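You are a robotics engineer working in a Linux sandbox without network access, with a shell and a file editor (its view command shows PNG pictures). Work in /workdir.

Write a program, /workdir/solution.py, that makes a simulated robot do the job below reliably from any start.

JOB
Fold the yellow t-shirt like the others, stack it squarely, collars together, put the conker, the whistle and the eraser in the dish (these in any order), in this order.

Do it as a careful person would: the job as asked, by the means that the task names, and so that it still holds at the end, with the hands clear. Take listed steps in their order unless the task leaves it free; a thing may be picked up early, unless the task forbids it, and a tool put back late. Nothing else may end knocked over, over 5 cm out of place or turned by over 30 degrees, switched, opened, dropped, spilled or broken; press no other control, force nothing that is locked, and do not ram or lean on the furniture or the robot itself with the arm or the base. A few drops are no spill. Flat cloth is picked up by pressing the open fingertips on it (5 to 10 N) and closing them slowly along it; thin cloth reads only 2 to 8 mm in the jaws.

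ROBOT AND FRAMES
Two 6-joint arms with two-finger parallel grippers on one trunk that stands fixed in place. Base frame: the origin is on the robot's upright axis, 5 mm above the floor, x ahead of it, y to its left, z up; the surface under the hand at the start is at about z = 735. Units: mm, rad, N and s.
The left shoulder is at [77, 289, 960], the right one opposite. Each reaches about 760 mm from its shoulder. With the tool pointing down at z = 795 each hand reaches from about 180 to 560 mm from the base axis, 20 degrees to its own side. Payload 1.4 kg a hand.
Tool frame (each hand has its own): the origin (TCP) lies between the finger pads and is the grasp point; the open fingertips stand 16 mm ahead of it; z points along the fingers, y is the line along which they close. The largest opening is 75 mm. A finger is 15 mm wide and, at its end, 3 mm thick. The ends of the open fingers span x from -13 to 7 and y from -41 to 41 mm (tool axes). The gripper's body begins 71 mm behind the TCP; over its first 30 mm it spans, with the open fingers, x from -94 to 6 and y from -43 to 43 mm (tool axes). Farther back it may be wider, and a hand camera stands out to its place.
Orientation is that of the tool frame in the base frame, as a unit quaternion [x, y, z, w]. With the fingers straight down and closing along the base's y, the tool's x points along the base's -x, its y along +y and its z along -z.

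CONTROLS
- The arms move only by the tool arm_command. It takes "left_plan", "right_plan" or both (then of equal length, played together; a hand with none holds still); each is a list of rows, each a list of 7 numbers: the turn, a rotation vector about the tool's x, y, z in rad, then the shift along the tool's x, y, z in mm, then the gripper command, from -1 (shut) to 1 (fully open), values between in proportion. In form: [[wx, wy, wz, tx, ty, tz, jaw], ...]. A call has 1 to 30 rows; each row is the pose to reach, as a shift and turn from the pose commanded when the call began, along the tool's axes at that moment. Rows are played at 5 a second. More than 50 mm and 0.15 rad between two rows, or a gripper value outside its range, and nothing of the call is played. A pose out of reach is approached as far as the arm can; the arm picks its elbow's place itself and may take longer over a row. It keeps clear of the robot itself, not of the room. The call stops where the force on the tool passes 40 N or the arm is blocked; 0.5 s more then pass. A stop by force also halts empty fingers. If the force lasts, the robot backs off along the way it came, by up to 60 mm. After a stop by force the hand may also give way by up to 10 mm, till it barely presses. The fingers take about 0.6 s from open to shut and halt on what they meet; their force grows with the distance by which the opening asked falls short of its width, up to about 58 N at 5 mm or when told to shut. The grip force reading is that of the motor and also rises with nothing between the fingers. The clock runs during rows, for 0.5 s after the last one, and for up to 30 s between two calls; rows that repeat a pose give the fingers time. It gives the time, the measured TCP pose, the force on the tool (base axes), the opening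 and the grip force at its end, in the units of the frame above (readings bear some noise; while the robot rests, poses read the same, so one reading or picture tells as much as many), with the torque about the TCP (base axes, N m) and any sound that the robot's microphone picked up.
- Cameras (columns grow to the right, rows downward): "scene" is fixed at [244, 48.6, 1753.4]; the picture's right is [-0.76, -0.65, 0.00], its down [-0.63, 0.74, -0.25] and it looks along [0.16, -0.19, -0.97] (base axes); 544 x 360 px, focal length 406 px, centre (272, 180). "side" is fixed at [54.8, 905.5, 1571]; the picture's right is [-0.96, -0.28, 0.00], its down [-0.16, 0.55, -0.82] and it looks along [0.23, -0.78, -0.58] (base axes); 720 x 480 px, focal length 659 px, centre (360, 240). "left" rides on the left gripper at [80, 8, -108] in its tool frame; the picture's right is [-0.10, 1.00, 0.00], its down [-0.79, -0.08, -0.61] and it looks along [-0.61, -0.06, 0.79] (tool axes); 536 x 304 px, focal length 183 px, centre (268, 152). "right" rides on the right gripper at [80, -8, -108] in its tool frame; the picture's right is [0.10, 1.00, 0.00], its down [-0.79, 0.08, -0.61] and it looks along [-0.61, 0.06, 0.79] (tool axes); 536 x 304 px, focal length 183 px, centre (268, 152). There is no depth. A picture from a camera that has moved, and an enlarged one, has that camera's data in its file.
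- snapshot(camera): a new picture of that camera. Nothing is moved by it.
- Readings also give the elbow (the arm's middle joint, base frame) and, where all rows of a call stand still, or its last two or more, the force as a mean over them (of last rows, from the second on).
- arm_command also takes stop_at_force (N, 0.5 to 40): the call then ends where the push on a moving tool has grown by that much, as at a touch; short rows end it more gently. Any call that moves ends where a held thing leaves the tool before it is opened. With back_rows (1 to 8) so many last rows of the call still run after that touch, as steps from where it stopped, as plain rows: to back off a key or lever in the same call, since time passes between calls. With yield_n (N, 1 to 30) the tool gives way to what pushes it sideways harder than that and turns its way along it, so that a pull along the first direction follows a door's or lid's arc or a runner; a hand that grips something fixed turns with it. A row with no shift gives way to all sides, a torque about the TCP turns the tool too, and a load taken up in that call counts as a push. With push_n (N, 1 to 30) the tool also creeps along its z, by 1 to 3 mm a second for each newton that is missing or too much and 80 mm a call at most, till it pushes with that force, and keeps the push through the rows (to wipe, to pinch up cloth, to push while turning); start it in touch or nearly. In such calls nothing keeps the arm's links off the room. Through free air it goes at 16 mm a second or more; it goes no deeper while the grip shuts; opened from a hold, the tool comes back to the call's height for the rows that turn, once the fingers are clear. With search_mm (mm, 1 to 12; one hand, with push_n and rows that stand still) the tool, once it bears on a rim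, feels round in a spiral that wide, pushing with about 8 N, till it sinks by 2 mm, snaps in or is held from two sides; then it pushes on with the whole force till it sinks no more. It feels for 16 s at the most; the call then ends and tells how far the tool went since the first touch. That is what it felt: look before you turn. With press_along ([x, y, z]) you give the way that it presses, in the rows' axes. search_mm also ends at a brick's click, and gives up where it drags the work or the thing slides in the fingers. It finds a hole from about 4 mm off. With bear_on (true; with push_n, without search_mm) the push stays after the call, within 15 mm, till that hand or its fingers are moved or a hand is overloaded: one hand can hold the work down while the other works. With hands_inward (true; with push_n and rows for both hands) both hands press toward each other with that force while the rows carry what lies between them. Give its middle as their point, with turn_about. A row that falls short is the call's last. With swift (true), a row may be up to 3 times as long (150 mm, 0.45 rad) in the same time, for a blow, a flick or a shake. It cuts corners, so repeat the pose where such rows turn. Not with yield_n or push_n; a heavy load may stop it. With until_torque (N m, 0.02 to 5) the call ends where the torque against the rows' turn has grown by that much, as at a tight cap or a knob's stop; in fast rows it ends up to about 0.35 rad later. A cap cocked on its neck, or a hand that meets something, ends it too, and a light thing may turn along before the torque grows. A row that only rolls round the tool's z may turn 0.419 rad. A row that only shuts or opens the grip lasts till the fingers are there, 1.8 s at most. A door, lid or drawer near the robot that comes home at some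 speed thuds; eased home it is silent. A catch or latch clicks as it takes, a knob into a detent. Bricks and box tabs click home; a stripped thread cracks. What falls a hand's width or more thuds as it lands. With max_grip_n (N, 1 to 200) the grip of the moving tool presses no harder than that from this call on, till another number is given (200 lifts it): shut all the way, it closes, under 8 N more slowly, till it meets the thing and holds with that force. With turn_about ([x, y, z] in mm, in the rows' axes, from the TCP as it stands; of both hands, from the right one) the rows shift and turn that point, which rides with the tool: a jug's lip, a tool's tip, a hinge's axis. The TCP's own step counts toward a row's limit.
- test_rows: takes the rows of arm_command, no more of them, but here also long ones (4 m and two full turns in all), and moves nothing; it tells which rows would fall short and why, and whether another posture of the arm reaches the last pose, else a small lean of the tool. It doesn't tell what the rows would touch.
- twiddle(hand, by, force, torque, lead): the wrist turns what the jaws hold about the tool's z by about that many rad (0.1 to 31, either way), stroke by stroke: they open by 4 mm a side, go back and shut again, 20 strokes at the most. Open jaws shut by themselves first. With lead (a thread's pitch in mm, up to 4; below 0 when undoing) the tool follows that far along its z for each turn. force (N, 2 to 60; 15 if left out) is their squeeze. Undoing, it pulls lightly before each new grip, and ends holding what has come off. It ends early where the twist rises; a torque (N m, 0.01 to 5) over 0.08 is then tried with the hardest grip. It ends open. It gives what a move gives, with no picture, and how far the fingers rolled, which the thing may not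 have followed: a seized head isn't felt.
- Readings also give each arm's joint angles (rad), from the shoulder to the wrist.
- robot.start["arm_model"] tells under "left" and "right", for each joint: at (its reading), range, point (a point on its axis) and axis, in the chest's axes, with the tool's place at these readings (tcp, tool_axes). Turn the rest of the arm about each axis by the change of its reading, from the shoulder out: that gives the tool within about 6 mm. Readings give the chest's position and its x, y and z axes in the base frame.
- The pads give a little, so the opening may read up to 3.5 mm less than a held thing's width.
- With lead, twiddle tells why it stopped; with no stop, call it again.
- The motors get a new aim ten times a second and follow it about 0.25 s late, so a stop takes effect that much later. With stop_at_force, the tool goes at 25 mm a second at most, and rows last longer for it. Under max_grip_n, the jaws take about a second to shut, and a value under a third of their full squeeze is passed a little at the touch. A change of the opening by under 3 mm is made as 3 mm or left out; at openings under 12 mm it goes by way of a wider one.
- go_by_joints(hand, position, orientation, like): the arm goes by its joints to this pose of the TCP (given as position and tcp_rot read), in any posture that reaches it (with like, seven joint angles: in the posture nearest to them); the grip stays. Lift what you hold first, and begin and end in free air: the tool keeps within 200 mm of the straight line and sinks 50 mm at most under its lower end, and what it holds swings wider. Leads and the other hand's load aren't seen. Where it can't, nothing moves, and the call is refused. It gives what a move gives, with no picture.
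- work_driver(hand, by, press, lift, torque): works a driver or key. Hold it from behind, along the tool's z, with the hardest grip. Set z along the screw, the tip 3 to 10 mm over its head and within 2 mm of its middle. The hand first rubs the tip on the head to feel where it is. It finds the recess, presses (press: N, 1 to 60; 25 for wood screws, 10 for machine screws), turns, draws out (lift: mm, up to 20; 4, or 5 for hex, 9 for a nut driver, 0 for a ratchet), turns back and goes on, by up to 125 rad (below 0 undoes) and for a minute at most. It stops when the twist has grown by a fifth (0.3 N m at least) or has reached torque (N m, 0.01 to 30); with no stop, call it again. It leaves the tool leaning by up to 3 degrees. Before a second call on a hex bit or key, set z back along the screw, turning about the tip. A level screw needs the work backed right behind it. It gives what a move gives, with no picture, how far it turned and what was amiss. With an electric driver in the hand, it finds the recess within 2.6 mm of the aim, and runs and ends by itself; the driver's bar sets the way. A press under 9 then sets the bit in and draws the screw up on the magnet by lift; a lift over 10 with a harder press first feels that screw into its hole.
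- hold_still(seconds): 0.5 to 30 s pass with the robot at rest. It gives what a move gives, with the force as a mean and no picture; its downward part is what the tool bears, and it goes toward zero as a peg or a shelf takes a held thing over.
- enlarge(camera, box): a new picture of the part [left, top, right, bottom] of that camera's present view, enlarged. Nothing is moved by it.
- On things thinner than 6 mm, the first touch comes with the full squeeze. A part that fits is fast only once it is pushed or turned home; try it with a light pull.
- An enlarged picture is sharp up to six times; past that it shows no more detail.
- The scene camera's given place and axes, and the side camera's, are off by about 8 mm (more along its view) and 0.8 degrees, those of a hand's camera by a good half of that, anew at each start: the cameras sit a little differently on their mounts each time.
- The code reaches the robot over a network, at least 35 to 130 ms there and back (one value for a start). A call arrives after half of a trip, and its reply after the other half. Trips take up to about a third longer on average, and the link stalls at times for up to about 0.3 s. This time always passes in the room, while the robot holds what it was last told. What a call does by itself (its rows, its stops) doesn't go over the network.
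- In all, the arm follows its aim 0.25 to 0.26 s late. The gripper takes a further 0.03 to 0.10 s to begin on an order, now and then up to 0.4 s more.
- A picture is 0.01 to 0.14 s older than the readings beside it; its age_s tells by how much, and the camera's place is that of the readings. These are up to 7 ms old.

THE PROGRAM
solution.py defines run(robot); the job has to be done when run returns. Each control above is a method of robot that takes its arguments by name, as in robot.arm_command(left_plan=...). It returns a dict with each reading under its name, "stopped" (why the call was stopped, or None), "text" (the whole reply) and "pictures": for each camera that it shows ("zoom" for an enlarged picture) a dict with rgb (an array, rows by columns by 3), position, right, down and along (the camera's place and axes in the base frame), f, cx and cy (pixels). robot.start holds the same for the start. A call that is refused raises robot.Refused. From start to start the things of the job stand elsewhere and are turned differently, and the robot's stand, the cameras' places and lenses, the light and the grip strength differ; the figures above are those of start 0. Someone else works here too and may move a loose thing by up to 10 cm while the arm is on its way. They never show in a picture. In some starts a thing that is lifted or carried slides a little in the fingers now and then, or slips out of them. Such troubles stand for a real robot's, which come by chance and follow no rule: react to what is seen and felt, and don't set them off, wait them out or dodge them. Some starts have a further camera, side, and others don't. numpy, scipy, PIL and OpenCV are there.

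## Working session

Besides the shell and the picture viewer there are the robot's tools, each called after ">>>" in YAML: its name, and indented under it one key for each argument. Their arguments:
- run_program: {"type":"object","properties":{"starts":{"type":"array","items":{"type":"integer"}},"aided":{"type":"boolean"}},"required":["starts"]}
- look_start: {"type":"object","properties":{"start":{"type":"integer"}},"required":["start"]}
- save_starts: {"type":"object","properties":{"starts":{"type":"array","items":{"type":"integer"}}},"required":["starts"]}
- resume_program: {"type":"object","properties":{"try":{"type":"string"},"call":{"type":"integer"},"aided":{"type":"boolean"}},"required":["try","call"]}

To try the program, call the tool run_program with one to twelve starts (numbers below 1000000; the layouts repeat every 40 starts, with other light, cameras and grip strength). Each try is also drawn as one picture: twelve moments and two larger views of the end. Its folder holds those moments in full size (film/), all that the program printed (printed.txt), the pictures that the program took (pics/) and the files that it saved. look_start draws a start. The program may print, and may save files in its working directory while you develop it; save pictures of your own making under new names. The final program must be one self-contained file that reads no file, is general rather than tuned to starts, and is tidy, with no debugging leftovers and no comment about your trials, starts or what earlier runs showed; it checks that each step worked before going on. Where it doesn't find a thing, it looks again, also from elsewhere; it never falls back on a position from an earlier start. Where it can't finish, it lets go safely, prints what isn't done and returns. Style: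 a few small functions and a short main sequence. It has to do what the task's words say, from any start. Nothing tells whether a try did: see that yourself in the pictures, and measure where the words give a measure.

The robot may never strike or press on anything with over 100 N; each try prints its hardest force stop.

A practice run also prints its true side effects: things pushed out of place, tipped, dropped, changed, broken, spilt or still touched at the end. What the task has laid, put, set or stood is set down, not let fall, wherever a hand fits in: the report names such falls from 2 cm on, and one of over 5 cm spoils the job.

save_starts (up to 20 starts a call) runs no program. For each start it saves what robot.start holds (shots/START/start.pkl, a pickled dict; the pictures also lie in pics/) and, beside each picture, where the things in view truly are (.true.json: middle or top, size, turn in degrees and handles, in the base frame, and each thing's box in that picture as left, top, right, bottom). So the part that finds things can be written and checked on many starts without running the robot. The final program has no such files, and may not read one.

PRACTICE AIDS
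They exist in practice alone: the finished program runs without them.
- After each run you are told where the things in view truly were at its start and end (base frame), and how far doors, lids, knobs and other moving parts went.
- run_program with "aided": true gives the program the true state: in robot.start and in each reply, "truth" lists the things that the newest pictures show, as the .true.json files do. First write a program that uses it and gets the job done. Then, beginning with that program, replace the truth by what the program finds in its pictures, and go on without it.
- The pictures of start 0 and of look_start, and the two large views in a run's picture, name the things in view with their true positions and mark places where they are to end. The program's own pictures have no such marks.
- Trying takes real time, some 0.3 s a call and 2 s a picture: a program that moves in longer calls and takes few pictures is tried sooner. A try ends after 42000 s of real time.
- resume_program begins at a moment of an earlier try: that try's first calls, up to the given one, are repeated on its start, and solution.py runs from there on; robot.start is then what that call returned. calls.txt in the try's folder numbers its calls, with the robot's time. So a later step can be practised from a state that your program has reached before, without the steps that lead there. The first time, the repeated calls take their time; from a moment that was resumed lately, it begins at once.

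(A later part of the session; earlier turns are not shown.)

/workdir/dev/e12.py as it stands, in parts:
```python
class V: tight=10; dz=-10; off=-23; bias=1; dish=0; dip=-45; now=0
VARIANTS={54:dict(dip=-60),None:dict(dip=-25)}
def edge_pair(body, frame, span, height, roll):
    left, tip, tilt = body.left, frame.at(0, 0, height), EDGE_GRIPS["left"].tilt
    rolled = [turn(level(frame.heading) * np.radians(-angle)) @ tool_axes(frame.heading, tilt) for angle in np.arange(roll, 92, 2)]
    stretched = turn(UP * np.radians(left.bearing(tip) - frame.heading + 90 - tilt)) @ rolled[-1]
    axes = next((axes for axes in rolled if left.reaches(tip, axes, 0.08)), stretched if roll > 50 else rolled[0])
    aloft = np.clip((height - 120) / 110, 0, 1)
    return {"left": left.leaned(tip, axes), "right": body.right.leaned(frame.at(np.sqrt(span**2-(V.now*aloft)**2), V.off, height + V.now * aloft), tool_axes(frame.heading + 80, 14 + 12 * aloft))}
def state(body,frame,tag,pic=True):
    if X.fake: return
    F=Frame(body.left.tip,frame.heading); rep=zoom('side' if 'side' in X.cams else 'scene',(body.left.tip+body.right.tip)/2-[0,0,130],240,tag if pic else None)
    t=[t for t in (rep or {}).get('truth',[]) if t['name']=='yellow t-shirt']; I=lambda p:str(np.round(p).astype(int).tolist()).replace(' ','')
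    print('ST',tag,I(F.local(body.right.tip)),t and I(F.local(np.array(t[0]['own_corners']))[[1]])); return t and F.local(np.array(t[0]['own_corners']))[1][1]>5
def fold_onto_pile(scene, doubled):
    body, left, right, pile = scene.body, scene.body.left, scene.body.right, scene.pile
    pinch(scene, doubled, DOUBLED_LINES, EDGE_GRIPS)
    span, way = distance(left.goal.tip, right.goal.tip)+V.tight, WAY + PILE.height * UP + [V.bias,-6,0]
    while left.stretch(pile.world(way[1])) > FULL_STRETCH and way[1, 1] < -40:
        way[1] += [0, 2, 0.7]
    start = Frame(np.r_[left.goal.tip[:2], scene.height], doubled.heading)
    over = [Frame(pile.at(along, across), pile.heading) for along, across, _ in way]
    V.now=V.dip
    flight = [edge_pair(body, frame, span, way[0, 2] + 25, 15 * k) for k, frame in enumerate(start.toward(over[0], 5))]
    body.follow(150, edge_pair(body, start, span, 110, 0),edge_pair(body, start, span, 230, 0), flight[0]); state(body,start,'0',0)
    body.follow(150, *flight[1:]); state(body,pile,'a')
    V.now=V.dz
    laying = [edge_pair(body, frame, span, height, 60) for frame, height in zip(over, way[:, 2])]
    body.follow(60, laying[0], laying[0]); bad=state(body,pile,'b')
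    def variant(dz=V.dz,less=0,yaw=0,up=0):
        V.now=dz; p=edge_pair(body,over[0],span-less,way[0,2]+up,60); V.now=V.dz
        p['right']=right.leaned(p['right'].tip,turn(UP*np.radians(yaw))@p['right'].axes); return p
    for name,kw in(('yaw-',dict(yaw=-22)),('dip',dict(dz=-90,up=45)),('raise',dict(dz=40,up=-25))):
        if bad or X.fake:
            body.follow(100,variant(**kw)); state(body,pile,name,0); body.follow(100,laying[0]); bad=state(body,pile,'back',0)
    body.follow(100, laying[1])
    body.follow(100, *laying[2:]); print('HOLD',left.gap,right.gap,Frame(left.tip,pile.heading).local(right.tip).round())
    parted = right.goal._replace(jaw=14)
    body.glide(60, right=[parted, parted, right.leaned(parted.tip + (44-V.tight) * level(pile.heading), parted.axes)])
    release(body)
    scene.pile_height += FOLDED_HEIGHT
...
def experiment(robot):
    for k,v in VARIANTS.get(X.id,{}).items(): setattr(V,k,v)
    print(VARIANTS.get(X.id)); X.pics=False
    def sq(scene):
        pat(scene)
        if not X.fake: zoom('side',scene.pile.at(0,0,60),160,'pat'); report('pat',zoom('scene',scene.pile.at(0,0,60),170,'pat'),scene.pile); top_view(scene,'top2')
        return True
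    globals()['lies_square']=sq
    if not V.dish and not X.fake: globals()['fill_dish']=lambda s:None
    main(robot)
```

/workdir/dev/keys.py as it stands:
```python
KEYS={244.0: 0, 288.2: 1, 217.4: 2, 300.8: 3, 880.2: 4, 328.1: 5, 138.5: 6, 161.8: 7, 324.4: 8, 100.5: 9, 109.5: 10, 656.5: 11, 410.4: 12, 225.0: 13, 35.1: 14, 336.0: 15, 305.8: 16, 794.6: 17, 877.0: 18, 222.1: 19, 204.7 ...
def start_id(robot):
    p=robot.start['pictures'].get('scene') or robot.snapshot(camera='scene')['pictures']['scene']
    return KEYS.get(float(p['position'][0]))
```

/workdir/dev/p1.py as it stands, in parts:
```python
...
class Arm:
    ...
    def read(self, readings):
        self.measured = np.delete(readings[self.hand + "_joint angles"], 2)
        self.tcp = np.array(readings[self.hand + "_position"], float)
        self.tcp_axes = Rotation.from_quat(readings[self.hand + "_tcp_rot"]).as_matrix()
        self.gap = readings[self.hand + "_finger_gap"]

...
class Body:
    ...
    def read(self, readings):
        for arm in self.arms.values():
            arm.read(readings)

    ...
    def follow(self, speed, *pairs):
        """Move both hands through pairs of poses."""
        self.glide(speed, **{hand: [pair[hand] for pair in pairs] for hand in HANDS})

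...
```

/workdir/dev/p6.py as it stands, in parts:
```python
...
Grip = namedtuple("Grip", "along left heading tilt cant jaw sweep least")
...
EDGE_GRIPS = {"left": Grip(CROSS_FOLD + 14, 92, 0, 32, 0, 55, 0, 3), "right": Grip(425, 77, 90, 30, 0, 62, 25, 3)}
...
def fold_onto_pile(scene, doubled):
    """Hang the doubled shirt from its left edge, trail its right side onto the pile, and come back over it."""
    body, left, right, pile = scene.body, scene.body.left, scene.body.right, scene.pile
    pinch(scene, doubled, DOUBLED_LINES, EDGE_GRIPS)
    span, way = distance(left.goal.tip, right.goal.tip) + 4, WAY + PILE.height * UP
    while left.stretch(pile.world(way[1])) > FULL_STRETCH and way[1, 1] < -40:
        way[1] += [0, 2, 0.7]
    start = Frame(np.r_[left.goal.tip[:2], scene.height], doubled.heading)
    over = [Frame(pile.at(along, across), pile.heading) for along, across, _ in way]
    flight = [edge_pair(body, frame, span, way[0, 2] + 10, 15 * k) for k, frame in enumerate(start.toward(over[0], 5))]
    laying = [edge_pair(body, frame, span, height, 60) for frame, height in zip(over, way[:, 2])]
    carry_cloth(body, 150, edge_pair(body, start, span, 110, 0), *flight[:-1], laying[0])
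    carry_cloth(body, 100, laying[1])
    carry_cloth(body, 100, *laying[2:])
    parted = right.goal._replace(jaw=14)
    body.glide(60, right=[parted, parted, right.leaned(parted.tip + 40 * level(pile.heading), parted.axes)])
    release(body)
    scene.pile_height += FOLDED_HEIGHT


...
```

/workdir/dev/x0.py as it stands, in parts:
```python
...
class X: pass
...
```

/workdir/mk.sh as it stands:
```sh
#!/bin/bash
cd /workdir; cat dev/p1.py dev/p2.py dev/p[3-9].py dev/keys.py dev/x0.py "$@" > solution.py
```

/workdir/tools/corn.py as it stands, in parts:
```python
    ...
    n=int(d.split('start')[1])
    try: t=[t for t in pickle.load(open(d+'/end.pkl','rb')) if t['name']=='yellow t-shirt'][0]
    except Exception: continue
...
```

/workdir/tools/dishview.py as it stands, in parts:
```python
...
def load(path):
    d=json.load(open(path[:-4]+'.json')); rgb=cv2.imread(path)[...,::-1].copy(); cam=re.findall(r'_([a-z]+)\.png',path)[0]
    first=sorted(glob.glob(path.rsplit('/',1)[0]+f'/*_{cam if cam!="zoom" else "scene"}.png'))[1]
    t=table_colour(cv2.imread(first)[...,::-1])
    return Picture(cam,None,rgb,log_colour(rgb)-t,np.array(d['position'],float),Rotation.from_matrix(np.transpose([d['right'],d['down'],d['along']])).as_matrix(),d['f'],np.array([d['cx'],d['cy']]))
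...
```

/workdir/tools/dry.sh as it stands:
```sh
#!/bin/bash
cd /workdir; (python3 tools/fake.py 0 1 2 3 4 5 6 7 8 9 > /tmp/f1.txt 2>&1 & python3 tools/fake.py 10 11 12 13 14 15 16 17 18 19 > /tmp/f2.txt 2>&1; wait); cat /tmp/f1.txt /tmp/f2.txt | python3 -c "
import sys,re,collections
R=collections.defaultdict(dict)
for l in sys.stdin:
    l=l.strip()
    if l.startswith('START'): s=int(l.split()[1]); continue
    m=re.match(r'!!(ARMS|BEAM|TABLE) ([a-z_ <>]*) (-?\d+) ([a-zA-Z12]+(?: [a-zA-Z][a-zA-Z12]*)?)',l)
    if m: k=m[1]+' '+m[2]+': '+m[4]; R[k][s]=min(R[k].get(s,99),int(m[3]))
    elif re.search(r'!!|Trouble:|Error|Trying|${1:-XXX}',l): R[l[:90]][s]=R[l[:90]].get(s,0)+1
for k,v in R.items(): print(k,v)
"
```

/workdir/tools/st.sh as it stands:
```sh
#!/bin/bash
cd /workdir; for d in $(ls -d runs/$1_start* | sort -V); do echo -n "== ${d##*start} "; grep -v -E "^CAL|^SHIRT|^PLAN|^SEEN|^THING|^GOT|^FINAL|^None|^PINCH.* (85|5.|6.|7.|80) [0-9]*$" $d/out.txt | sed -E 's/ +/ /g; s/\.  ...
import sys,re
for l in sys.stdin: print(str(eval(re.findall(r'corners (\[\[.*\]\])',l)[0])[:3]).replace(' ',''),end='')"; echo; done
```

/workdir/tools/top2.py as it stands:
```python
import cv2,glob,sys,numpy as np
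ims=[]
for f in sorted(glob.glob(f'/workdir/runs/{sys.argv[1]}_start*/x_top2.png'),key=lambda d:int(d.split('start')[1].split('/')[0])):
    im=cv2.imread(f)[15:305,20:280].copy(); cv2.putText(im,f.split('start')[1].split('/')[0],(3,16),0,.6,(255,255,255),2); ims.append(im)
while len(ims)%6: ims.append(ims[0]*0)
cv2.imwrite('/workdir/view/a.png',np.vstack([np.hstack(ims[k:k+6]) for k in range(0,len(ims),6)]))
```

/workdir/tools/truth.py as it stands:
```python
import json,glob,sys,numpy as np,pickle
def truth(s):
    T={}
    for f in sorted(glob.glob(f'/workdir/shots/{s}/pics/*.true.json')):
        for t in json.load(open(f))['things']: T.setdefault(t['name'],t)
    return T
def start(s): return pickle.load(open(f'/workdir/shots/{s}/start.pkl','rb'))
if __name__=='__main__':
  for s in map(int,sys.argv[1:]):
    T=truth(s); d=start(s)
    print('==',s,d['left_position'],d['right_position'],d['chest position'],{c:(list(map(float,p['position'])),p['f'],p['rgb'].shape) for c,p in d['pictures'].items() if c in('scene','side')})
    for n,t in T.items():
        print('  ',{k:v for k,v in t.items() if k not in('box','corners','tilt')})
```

View /workdir/view/a.png

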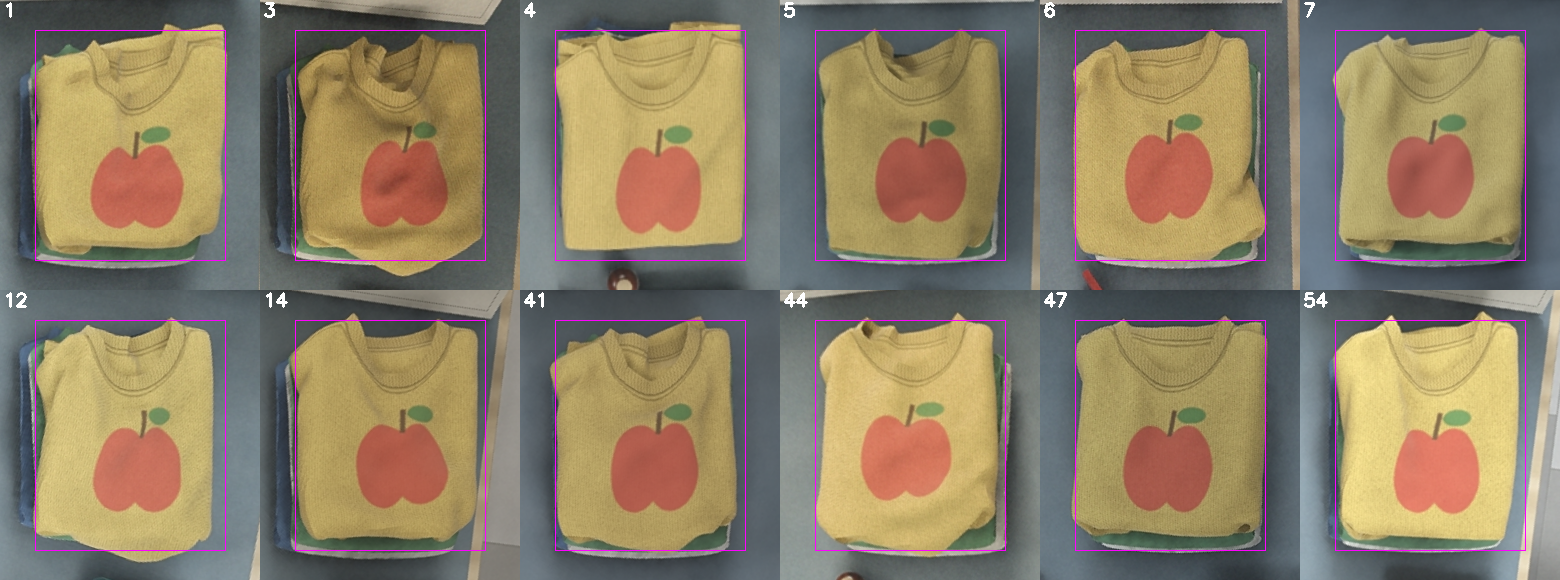

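```bash
cd /workdir && python3 - <<'E'
import pickle,json,glob,re
k=open('dev/keys.py').read()
for s in (44,47):
    x=json.load(open(f'runs/018_start{s}/pics/000_scene.json'))['position'][0]; k=k.replace('KEYS={','KEYS={%r: %d, '%(x,s),1)
open('dev/keys.py','w').write(k)
s=open('dev/e12.py').read()
s=s[:s.index('class V')]+'''class V: tight=10; dz=-10; off=-23; bias=1; dish=0; dip=-10; now=0; S={}
A,B,C=dict(S=dict(cant=4)),dict(S=dict(cant=8)),dict(S=dict(cant=6,along=422,jaw=70,sweep=29))
VARIANTS={3:A,6:A,41:A,54:A,5:B,12:B,44:B,7:B,14:C,4:C,46:C,0:C}
'''+s[s.index('def edge_pair'):]
a=s.index("    def variant("); b=s.index("    body.follow(100, laying[1])")
s=s[:a]+s[b:]
s=s.replace("; state(body,start,'0',0)","").replace("; state(body,pile,'a')","").replace("[[1]])); return","[[0,1]])); return").replace("way[0, 2] + 25","way[0, 2] + 10")
s=s.replace("    print(VARIANTS.get(X.id)); X.pics=False","    print(V.S); EDGE_GRIPS['right']=Grip(425, 77, 90, 30, 0, 62, 25, 3)._replace(**V.S)")
open('dev/e13.py','w').write(s)
E
./mk.sh dev/e13.py; tools/dry.sh "Not done" 2>&1 | cut -c1-200 | tail -30
```

```text
(no output)
```

>>> run_program:
  starts: [0,3,4,5,6,7,12,14,41,44,46,54]
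  aided: true

```text
start 0: the program ran to its end; ended at 174 s after 95 calls; force stops 0; side effects: none; picture: runs/019_start0/film.png
truly, at the start (base frame, mm): yellow t-shirt middle [524.0, 205.0, 737.0], its own corners (two of the hem, then the upper outer ends) [[325.0, 410.0, 737.0], [266.0, 82.0, 737.0], [592.0, -64.0, 738.0], [681.0, 433.0, 738.0]], the middle of its top edge [723.0, 169.0, 737.0], 100% lying open; conker middle [267.0, -93.0, 747.0], turned 78.0 degrees; finds dish top [281.0, -281.0, 739.0], turned -96.0 degrees; whistle middle [352.0, -82.0, 744.0], turned 168.0 degrees; eraser middle [427.0, -71.0, 743.0], turned -39.0 degrees; dish middle [281.0, -281.0, 749.0], turned -96.0 degrees; folded green t-shirt middle [486.0, -241.0, 787.0], turned -100.0 degrees; folded white t-shirt middle [488.0, -251.0, 766.0], turned -99.0 degrees; folded blue t-shirt middle [494.0, -248.0, 745.0], turned -102.0 degrees
truly, at the end (base frame, mm): yellow t-shirt middle [481.0, -243.0, 810.0], its own corners (two of the hem, then the upper outer ends) [[592.0, -200.0, 799.0], [575.0, -270.0, 799.0], [536.0, -195.0, 798.0], [500.0, -280.0, 807.0]], the middle of its top edge [586.0, -260.0, 805.0], 27% lying open; conker middle [267.0, -93.0, 747.0], turned 78.0 degrees; finds dish top [281.0, -281.0, 739.0], turned -96.0 degrees; whistle middle [352.0, -82.0, 744.0], turned 168.0 degrees; eraser middle [427.0, -71.0, 743.0], turned -39.0 degrees

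start 3: the program ran to its end; ended at 161 s after 95 calls; force stops 0; side effects: none; picture: runs/019_start3/film.png
truly, at the start (base frame, mm): yellow t-shirt middle [546.0, 248.0, 747.0], its own corners (two of the hem, then the upper outer ends) [[324.0, 427.0, 746.0], [305.0, 95.0, 747.0], [647.0, -10.0, 747.0], [675.0, 494.0, 747.0]], the middle of its top edge [749.0, 237.0, 746.0], 100% lying open; conker middle [379.0, -108.0, 756.0], turned 124.0 degrees; finds dish top [390.0, -218.0, 748.0], turned -94.0 degrees; whistle middle [331.0, -36.0, 753.0], turned -136.0 degrees; eraser middle [412.0, -39.0, 752.0], turned 18.0 degrees; dish middle [390.0, -218.0, 758.0], turned -94.0 degrees; folded green t-shirt middle [595.0, -153.0, 796.0], turned -86.0 degrees; folded white t-shirt middle [601.0, -156.0, 775.0], turned -85.0 degrees; folded blue t-shirt middle [606.0, -152.0, 754.0], turned -87.0 degrees
truly, at the end (base frame, mm): yellow t-shirt middle [589.0, -157.0, 820.0], its own corners (two of the hem, then the upper outer ends) [[697.0, -103.0, 808.0], [705.0, -164.0, 808.0], [612.0, -89.0, 808.0], [616.0, -195.0, 817.0]], the middle of its top edge [686.0, -155.0, 816.0], 25% lying open; conker middle [379.0, -108.0, 756.0], turned 124.0 degrees; finds dish top [390.0, -218.0, 748.0], turned -94.0 degrees; whistle middle [331.0, -36.0, 753.0], turned -136.0 degrees; eraser middle [412.0, -39.0, 752.0], turned 18.0 degrees

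start 4: the program ran to its end; ended at 214 s after 116 calls; force stops 0; side effects: none; picture: runs/019_start4/film.png
truly, at the start (base frame, mm): yellow t-shirt middle [546.0, 333.0, 743.0], its own corners (two of the hem, then the upper outer ends) [[325.0, 514.0, 742.0], [304.0, 182.0, 743.0], [645.0, 74.0, 744.0], [677.0, 578.0, 744.0]], the middle of its top edge [748.0, 320.0, 742.0], 100% lying open; conker middle [417.0, 73.0, 753.0], turned -129.0 degrees; finds dish top [341.0, -154.0, 745.0], turned -88.0 degrees; whistle middle [371.0, -31.0, 750.0], turned -123.0 degrees; eraser middle [297.0, -43.0, 749.0], turned -108.0 degrees; dish middle [341.0, -154.0, 755.0], turned -88.0 degrees; folded green t-shirt middle [574.0, -101.0, 793.0], turned -92.0 degrees; folded white t-shirt middle [577.0, -109.0, 771.0], turned -91.0 degrees; folded blue t-shirt middle [583.0, -105.0, 751.0], turned -94.0 degrees
truly, at the end (base frame, mm): yellow t-shirt middle [563.0, -109.0, 816.0], its own corners (two of the hem, then the upper outer ends) [[661.0, -70.0, 804.0], [678.0, -135.0, 804.0], [571.0, -55.0, 804.0], [591.0, -147.0, 812.0]], the middle of its top edge [662.0, -112.0, 810.0], 26% lying open; conker middle [409.0, -76.0, 753.0], turned 169.0 degrees; finds dish top [340.0, -154.0, 745.0], turned -87.0 degrees; whistle middle [371.0, -31.0, 750.0], turned -123.0 degrees; eraser middle [297.0, -43.0, 749.0], turned -108.0 degrees

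start 5: the program ran to its end; ended at 188 s after 101 calls; force stops 0; side effects: none; picture: runs/019_start5/film.png
truly, at the start (base frame, mm): yellow t-shirt middle [576.0, 228.0, 745.0], its own corners (two of the hem, then the upper outer ends) [[353.0, 407.0, 744.0], [336.0, 74.0, 745.0], [677.0, -30.0, 746.0], [703.0, 474.0, 746.0]], the middle of its top edge [778.0, 218.0, 744.0], 100% lying open; conker middle [433.0, -119.0, 755.0], turned -101.0 degrees; finds dish top [390.0, -280.0, 747.0], turned -103.0 degrees; whistle middle [353.0, -150.0, 752.0], turned 149.0 degrees; eraser middle [390.0, -10.0, 751.0], turned 122.0 degrees; dish middle [390.0, -280.0, 757.0], turned -103.0 degrees
truly, at the end (base frame, mm): yellow t-shirt middle [595.0, -226.0, 817.0], its own corners (two of the hem, then the upper outer ends) [[708.0, -183.0, 807.0], [715.0, -248.0, 807.0], [609.0, -167.0, 806.0], [609.0, -274.0, 814.0]], the middle of its top edge [693.0, -225.0, 825.0], 26% lying open; conker middle [433.0, -119.0, 755.0], turned -101.0 degrees; finds dish top [390.0, -280.0, 747.0], turned -103.0 degrees; whistle middle [353.0, -150.0, 752.0], turned 149.0 degrees; eraser middle [390.0, -10.0, 751.0], turned 122.0 degrees

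start 6: the program ran to its end; ended at 279 s after 145 calls; force stops 0; side effects: none; picture: runs/019_start6/film.png
truly, at the start (base frame, mm): yellow t-shirt middle [518.0, 432.0, 738.0], its own corners (two of the hem, then the upper outer ends) [[278.0, 587.0, 738.0], [295.0, 254.0, 739.0], [645.0, 186.0, 739.0], [620.0, 690.0, 739.0]], the middle of its top edge [720.0, 443.0, 738.0], 100% lying open; conker middle [421.0, 157.0, 748.0], turned -109.0 degrees; finds dish top [386.0, -63.0, 740.0], turned -81.0 degrees; whistle middle [494.0, 158.0, 745.0], turned 3.0 degrees; eraser middle [293.0, 208.0, 744.0], turned -80.0 degrees; dish middle [386.0, -63.0, 750.0], turned -81.0 degrees; folded green t-shirt middle [595.0, -19.0, 788.0], turned -85.0 degrees; folded white t-shirt middle [599.0, -26.0, 767.0], turned -84.0 degrees; folded blue t-shirt middle [604.0, -21.0, 746.0], turned -86.0 degrees
truly, at the end (base frame, mm): yellow t-shirt middle [586.0, -19.0, 811.0], its own corners (two of the hem, then the upper outer ends) [[683.0, 37.0, 800.0], [679.0, -30.0, 800.0], [617.0, 25.0, 800.0], [610.0, -58.0, 808.0]], the middle of its top edge [694.0, -6.0, 802.0], 27% lying open; conker middle [393.0, 45.0, 748.0], turned -137.0 degrees; finds dish top [386.0, -63.0, 740.0], turned -81.0 degrees; whistle middle [452.0, 48.0, 745.0], turned -140.0 degrees; eraser middle [336.0, 45.0, 744.0], turned -80.0 degrees

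start 7: the program ran to its end; ended at 170 s after 95 calls; force stops 0; side effects: none; picture: runs/019_start7/film.png
truly, at the start (base frame, mm): yellow t-shirt middle [592.0, 191.0, 737.0], its own corners (two of the hem, then the upper outer ends) [[381.0, 383.0, 737.0], [342.0, 53.0, 737.0], [676.0, -73.0, 738.0], [735.0, 428.0, 738.0]], the middle of its top edge [793.0, 167.0, 737.0], 100% lying open; conker middle [335.0, -158.0, 747.0], turned 176.0 degrees; finds dish top [379.0, -309.0, 739.0], turned -93.0 degrees; whistle middle [349.0, -57.0, 744.0], turned -10.0 degrees; eraser middle [424.0, -48.0, 743.0], turned -29.0 degrees; dish middle [379.0, -309.0, 749.0], turned -93.0 degrees; folded green t-shirt middle [582.0, -209.0, 787.0], turned -91.0 degrees; folded white t-shirt middle [588.0, -214.0, 766.0], turned -90.0 degrees; folded blue t-shirt middle [592.0, -210.0, 745.0], turned -92.0 degrees
truly, at the end (base frame, mm): yellow t-shirt middle [574.0, -210.0, 809.0], its own corners (two of the hem, then the upper outer ends) [[682.0, -173.0, 799.0], [694.0, -235.0, 798.0], [594.0, -155.0, 798.0], [592.0, -260.0, 807.0]], the middle of its top edge [675.0, -208.0, 806.0], 26% lying open; conker middle [335.0, -158.0, 747.0], turned 176.0 degrees; finds dish top [379.0, -309.0, 739.0], turned -93.0 degrees; whistle middle [349.0, -57.0, 744.0], turned -10.0 degrees; eraser middle [424.0, -48.0, 743.0], turned -29.0 degrees

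start 12: the program ran to its end; ended at 166 s after 95 calls; force stops 0; side effects: none; picture: runs/019_start12/film.png
truly, at the start (base frame, mm): yellow t-shirt middle [483.0, 201.0, 742.0], its own corners (two of the hem, then the upper outer ends) [[271.0, 393.0, 741.0], [234.0, 62.0, 742.0], [569.0, -62.0, 743.0], [625.0, 439.0, 743.0]], the middle of its top edge [684.0, 179.0, 741.0], 100% lying open; conker middle [401.0, -21.0, 752.0], turned 74.0 degrees; finds dish top [280.0, -260.0, 744.0], turned -102.0 degrees; whistle middle [245.0, -112.0, 749.0], turned -158.0 degrees; eraser middle [286.0, -17.0, 748.0], turned 10.0 degrees; folded green t-shirt middle [493.0, -196.0, 792.0], turned -83.0 degrees; folded white t-shirt middle [500.0, -197.0, 770.0], turned -82.0 degrees; dish middle [280.0, -260.0, 754.0], turned -102.0 degrees; folded blue t-shirt middle [505.0, -190.0, 750.0], turned -85.0 degrees; folding card middle [769.0, -175.0, 872.0], turned -90.0 degrees
truly, at the end (base frame, mm): yellow t-shirt middle [472.0, -193.0, 817.0], its own corners (two of the hem, then the upper outer ends) [[567.0, -160.0, 803.0], [552.0, -164.0, 803.0], [491.0, -118.0, 803.0], [505.0, -239.0, 812.0]], the middle of its top edge [577.0, -188.0, 808.0], 24% lying open; conker middle [401.0, -21.0, 752.0], turned 74.0 degrees; finds dish top [280.0, -260.0, 744.0], turned -102.0 degrees; whistle middle [245.0, -112.0, 749.0], turned -158.0 degrees; eraser middle [286.0, -17.0, 748.0], turned 10.0 degrees

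start 14: the program ran to its end; ended at 163 s after 95 calls; force stops 0; side effects: none; picture: runs/019_start14/film.png
truly, at the start (base frame, mm): yellow t-shirt middle [479.0, 170.0, 735.0], its own corners (two of the hem, then the upper outer ends) [[278.0, 372.0, 734.0], [223.0, 44.0, 735.0], [551.0, -97.0, 735.0], [633.0, 401.0, 735.0]], the middle of its top edge [679.0, 137.0, 734.0], 100% lying open; conker middle [304.0, -75.0, 744.0], turned -6.0 degrees; finds dish top [268.0, -314.0, 736.0], turned -96.0 degrees; whistle middle [381.0, -30.0, 741.0], turned -143.0 degrees; eraser middle [390.0, -100.0, 740.0], turned -112.0 degrees; folded green t-shirt middle [471.0, -276.0, 784.0], turned -90.0 degrees; folded white t-shirt middle [478.0, -278.0, 763.0], turned -89.0 degrees; dish middle [268.0, -314.0, 746.0], turned -96.0 degrees; folded blue t-shirt middle [483.0, -274.0, 742.0], turned -91.0 degrees; folding card middle [742.0, -218.0, 865.0], turned -97.0 degrees
truly, at the end (base frame, mm): yellow t-shirt middle [465.0, -280.0, 808.0], its own corners (two of the hem, then the upper outer ends) [[568.0, -235.0, 796.0], [553.0, -280.0, 796.0], [504.0, -230.0, 796.0], [482.0, -321.0, 806.0]], the middle of its top edge [562.0, -262.0, 797.0], 25% lying open; conker middle [304.0, -75.0, 744.0], turned -6.0 degrees; finds dish top [268.0, -314.0, 736.0], turned -96.0 degrees; whistle middle [381.0, -30.0, 741.0], turned -143.0 degrees; eraser middle [390.0, -100.0, 740.0], turned -112.0 degrees; dish middle [268.0, -314.0, 746.0], turned -96.0 degrees

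start 41: the program ran to its end; ended at 185 s after 101 calls; force stops 0; side effects: none; picture: runs/019_start41/film.png
truly, at the start (base frame, mm): yellow t-shirt middle [618.0, 228.0, 746.0], its own corners (two of the hem, then the upper outer ends) [[405.0, 417.0, 745.0], [371.0, 86.0, 746.0], [707.0, -35.0, 746.0], [758.0, 468.0, 746.0]], the middle of its top edge [820.0, 207.0, 745.0], 100% lying open; conker middle [363.0, -63.0, 755.0], turned 159.0 degrees; finds dish top [397.0, -254.0, 747.0], turned -97.0 degrees; whistle middle [442.0, -121.0, 752.0], turned -68.0 degrees; eraser middle [435.0, -34.0, 751.0], turned -79.0 degrees; dish middle [397.0, -254.0, 757.0], turned -97.0 degrees; folded green t-shirt middle [633.0, -180.0, 795.0], turned -91.0 degrees; folded white t-shirt middle [639.0, -186.0, 774.0], turned -90.0 degrees; folded blue t-shirt middle [642.0, -182.0, 753.0], turned -93.0 degrees
truly, at the end (base frame, mm): yellow t-shirt middle [628.0, -172.0, 818.0], its own corners (two of the hem, then the upper outer ends) [[724.0, -147.0, 807.0], [736.0, -203.0, 807.0], [645.0, -112.0, 807.0], [648.0, -216.0, 817.0]], the middle of its top edge [737.0, -186.0, 819.0], 26% lying open; conker middle [363.0, -63.0, 755.0], turned 159.0 degrees; finds dish top [397.0, -254.0, 747.0], turned -97.0 degrees; whistle middle [442.0, -121.0, 752.0], turned -68.0 degrees; eraser middle [435.0, -34.0, 751.0], turned -79.0 degrees

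start 44: the program ran to its end; ended at 211 s after 115 calls; force stops 0; side effects: none; picture: runs/019_start44/film.png
truly, at the start (base frame, mm): yellow t-shirt middle [546.0, 333.0, 735.0], its own corners (two of the hem, then the upper outer ends) [[325.0, 514.0, 735.0], [304.0, 182.0, 736.0], [645.0, 74.0, 736.0], [677.0, 578.0, 736.0]], the middle of its top edge [748.0, 320.0, 735.0], 100% lying open; conker middle [417.0, 73.0, 745.0], turned -129.0 degrees; finds dish top [341.0, -154.0, 737.0], turned -88.0 degrees; whistle middle [371.0, -31.0, 742.0], turned -123.0 degrees; eraser middle [297.0, -43.0, 741.0], turned -108.0 degrees; dish middle [341.0, -154.0, 747.0], turned -88.0 degrees
truly, at the end (base frame, mm): yellow t-shirt middle [563.0, -101.0, 808.0], its own corners (two of the hem, then the upper outer ends) [[670.0, -56.0, 797.0], [663.0, -94.0, 797.0], [590.0, -39.0, 796.0], [579.0, -151.0, 805.0]], the middle of its top edge [671.0, -110.0, 808.0], 26% lying open; conker middle [431.0, -20.0, 745.0], turned -136.0 degrees; finds dish top [341.0, -154.0, 737.0], turned -88.0 degrees; whistle middle [371.0, -31.0, 742.0], turned -123.0 degrees; eraser middle [297.0, -43.0, 741.0], turned -108.0 degrees

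start 46: the program ran to its end; ended at 283 s after 145 calls; force stops 0; side effects: none; picture: runs/019_start46/film.png
truly, at the start (base frame, mm): yellow t-shirt middle [518.0, 432.0, 741.0], its own corners (two of the hem, then the upper outer ends) [[278.0, 587.0, 741.0], [295.0, 254.0, 742.0], [645.0, 186.0, 742.0], [620.0, 690.0, 742.0]], the middle of its top edge [720.0, 443.0, 741.0], 100% lying open; conker middle [421.0, 157.0, 751.0], turned -109.0 degrees; finds dish top [386.0, -63.0, 743.0], turned -81.0 degrees; whistle middle [494.0, 158.0, 748.0], turned 3.0 degrees; eraser middle [293.0, 208.0, 747.0], turned -80.0 degrees; dish middle [386.0, -63.0, 753.0], turned -81.0 degrees; folded green t-shirt middle [595.0, -19.0, 791.0], turned -85.0 degrees; folded white t-shirt middle [599.0, -26.0, 770.0], turned -84.0 degrees; folded blue t-shirt middle [604.0, -21.0, 749.0], turned -86.0 degrees
truly, at the end (base frame, mm): yellow t-shirt middle [584.0, -24.0, 814.0], its own corners (two of the hem, then the upper outer ends) [[678.0, 12.0, 803.0], [689.0, -39.0, 803.0], [605.0, 29.0, 802.0], [607.0, -66.0, 811.0]], the middle of its top edge [693.0, -16.0, 814.0], 27% lying open; conker middle [397.0, 48.0, 751.0], turned 173.0 degrees; finds dish top [386.0, -63.0, 743.0], turned -81.0 degrees; whistle middle [452.0, 47.0, 748.0], turned -135.0 degrees; eraser middle [337.0, 47.0, 747.0], turned -81.0 degrees

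start 54: the program ran to its end; ended at 171 s after 95 calls; force stops 0; side effects: none; picture: runs/019_start54/film.png
truly, at the start (base frame, mm): yellow t-shirt middle [479.0, 170.0, 738.0], its own corners (two of the hem, then the upper outer ends) [[278.0, 372.0, 737.0], [223.0, 44.0, 738.0], [551.0, -97.0, 738.0], [633.0, 401.0, 738.0]], the middle of its top edge [679.0, 137.0, 737.0], 100% lying open; conker middle [304.0, -75.0, 747.0], turned -6.0 degrees; finds dish top [268.0, -314.0, 739.0], turned -96.0 degrees; whistle middle [381.0, -30.0, 744.0], turned -143.0 degrees; eraser middle [390.0, -100.0, 743.0], turned -112.0 degrees; folded green t-shirt middle [471.0, -276.0, 787.0], turned -90.0 degrees; folded white t-shirt middle [478.0, -278.0, 766.0], turned -89.0 degrees; folded blue t-shirt middle [483.0, -274.0, 745.0], turned -91.0 degrees; dish middle [268.0, -314.0, 749.0], turned -96.0 degrees; folding card middle [742.0, -218.0, 868.0], turned -97.0 degrees
truly, at the end (base frame, mm): yellow t-shirt middle [468.0, -275.0, 811.0], its own corners (two of the hem, then the upper outer ends) [[572.0, -239.0, 799.0], [576.0, -297.0, 799.0], [508.0, -212.0, 799.0], [497.0, -321.0, 807.0]], the middle of its top edge [573.0, -281.0, 806.0], 25% lying open; conker middle [304.0, -75.0, 747.0], turned -6.0 degrees; finds dish top [268.0, -314.0, 739.0], turned -96.0 degrees; whistle middle [381.0, -30.0, 744.0], turned -143.0 degrees; eraser middle [390.0, -100.0, 743.0], turned -112.0 degrees; dish middle [268.0, -314.0, 749.0], turned -96.0 degrees
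```

```bash
cd /workdir && tools/st.sh 019 | sed -E "s/\{'cant': ([0-9])[^}]*\}/c\1/"; python3 tools/top2.py 019; sed -i "s#open(d+'/end.pkl','rb'))#open(d+('/pat.pkl' if glob.glob(d+'/pat.pkl') else '/end.pkl'),'rb'))#" tools/corn.py; python3 tools/corn.py 019 | head -12
```

```text
== 0 c6|HOLD 3.3 3.3|Pl 5.3 0 32|Pr 5.9 87 31|b [154,-23,-12] [181,-13,-32],[163,-37,-241]|HOLD 4.8 3.5 [154 -24 1]|top 104 top 96 [[434,144,6],[417,-160,1],[417,-138,18]]
== 3 c4|HOLD 3.3 3|Pl 4 0 32|Pr 4 88 30|b [157,-21,-5] [193,-9,-21],[195,-23,-221]|HOLD 3.6 3.6 [159 -23 -4]|top 107 top 97 [[427,164,2],[414,-151,11],[348,-179,-62]]
== 4 c6|HOLD 3.4 2.7|Pl 4.2 0 32|b [155,-23,-12] [180,6,-45],[179,-34,-225]|HOLD 3.4 3.8 [158 -23 -2]|top 100 top 94 [[432,163,-3],[432,-149,7],[369,-138,1]]
== 5 c8|HOLD 3.6 3.3|Pl 7.3 0 32|b [162,-21,-18] [190,-8,-46],[174,-43,-227]|HOLD 4.3 4 [160 -24 -7]|top 101 top 96 [[442,157,1],[412,-135,-21],[404,-145,17]]
== 6 c4|HOLD 3.6 3.1|Pl 6.9 0 32|b [157,-17,-10] [190,1,-30],[170,-24,-238]|HOLD 4.2 4 [156 -17 -2]|top 119 top 103 [[435,166,-1],[432,-156,0],[401,-120,12]]
== 7 c8|HOLD 3.4 3.1|Pl 5.5 0 32|b [161,-22,-7] [194,-6,-32],[195,-54,-219]|HOLD 4.7 3.9 [165 -23 -1]|top 104 top 94 [[438,164,2],[446,-156,2],[386,-113,21]]
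== 12 c8|HOLD 2.9 2.9|Pl 6.9 0 32|b [162,-25,-11] [178,-13,-49],[131,29,-229]|HOLD 6.3 3.8 [164 -24 1]|top 114 top 107 [[436,155,4],[406,-170,2],[404,-116,21]]
== 14 c6|HOLD 3.4 3.1|Pl 4.4 0 32|Pr 4.4 87 31|b [150,-24,-4] [172,-19,-31],[166,-30,-231]|HOLD 3.4 4.1 [152 -20 -6]|top 111 top 105 [[438,151,1],[406,-174,1],[403,-151,12]]
== 41 c4|HOLD 3.3 2.3|Pl 6.6 0 32|Pr 4.6 88 30|b [156,-21,-6] [183,-13,-35],[187,-36,-220]|HOLD 5.6 4.6 [152 -23 -8]|top 106 top 98 [[441,168,1],[448,-118,-37],[378,-117,-1]]
== 44 c8|HOLD 3.5 2.7|Pl 5.9 0 32|Pr 3.9 86 29|b [165,-22,-15] [187,3,-34],[174,-9,-247]|HOLD 3.5 3.9 [167 -23 1]|top 103 top 95 [[439,158,0],[421,-165,5],[399,-160,14]]
== 46 c6|HOLD 3.3 3|Pl 3.9 0 32|Pr 6 86 34|b [155,-20,-11] [186,-1,-56],[178,-25,-230]|HOLD 3.6 3.9 [153 -23 -3]|top 101 top 96 [[433,167,-1],[416,-145,7],[404,-129,19]]
== 54 c4|HOLD 3.2 3.6|Pl 4.4 0 32|Pr 4.6 88 30|b [157,-25,-6] [191,0,-39],[187,-38,-216]|HOLD 3.8 4.2 [157 -22 -7]|top 102 top 97 [[429,163,1],[431,-149,1],[395,-173,6]]
0 [[-95,-85,10],[106,-95,10],[88,92,4],[-99,84,26]] neck [102, -1] mid [-5, -3] top 34 0.27 FINAL [-105 -94] [118 97] [223 191]
3 [[-93,83,16],[-91,-83,16],[103,-88,6],[93,85,10]] neck [91, -8] mid [-6, -4] top 34 0.25 FINAL [-109 -93] [107 93] [216 186]
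4 [[-100,82,24],[-103,-89,26],[107,-90,12],[79,90,6]] neck [88, -8] mid [-11, -8] top 36 0.26 FINAL [-106 -98] [111 89] [217 186]
5 ?
6 [[-103,-76,22],[96,-96,16],[93,88,14],[-95,94,22]] neck [100, 4] mid [-9, 1] top 44 0.27 FINAL [-108 -99] [110 99] [218 198]
7 [[-110,80,22],[-99,-86,12],[113,-91,6],[95,91,12]] neck [93, 3] mid [-8, -1] top 32 0.26 FINAL [-112 -93] [112 92] [224 185]
12 [[-109,89,16],[-112,-64,28],[91,-78,4],[88,79,16]] neck [84, -2] mid [-20, 6] top 44 0.24 FINAL [-125 -75] [103 95] [229 170]
14 [[-100,83,18],[-88,-97,20],[100,-91,8],[87,82,28]] neck [91, 14] mid [-6, -4] top 44 0.25 FINAL [-107 -96] [113 91] [220 187]
41 [[-96,98,36],[-90,-70,24],[99,-87,16],[90,94,10]] neck [104, -4] mid [-5, 8] top 46 0.26 FINAL [-102 -86] [118 101] [219 187]
44 [[-113,-74,14],[91,-91,4],[91,89,0],[-103,86,10]] neck [97, -6] mid [-11, 0] top 26 0.26 FINAL [-110 -95] [114 88] [225 182]
46 [[-107,-91,22],[96,-94,14],[82,88,16],[-108,86,36]] neck [98, -6] mid [-11, -4] top 40 0.27 FINAL [-111 -99] [108 90] [219 189]
54 [[-103,84,26],[-92,-70,20],[99,-94,20],[92,91,12]] neck [102, -5] mid [-3, 1] top 38 0.25 FINAL [-106 -94] [114 93] [220 187]
```

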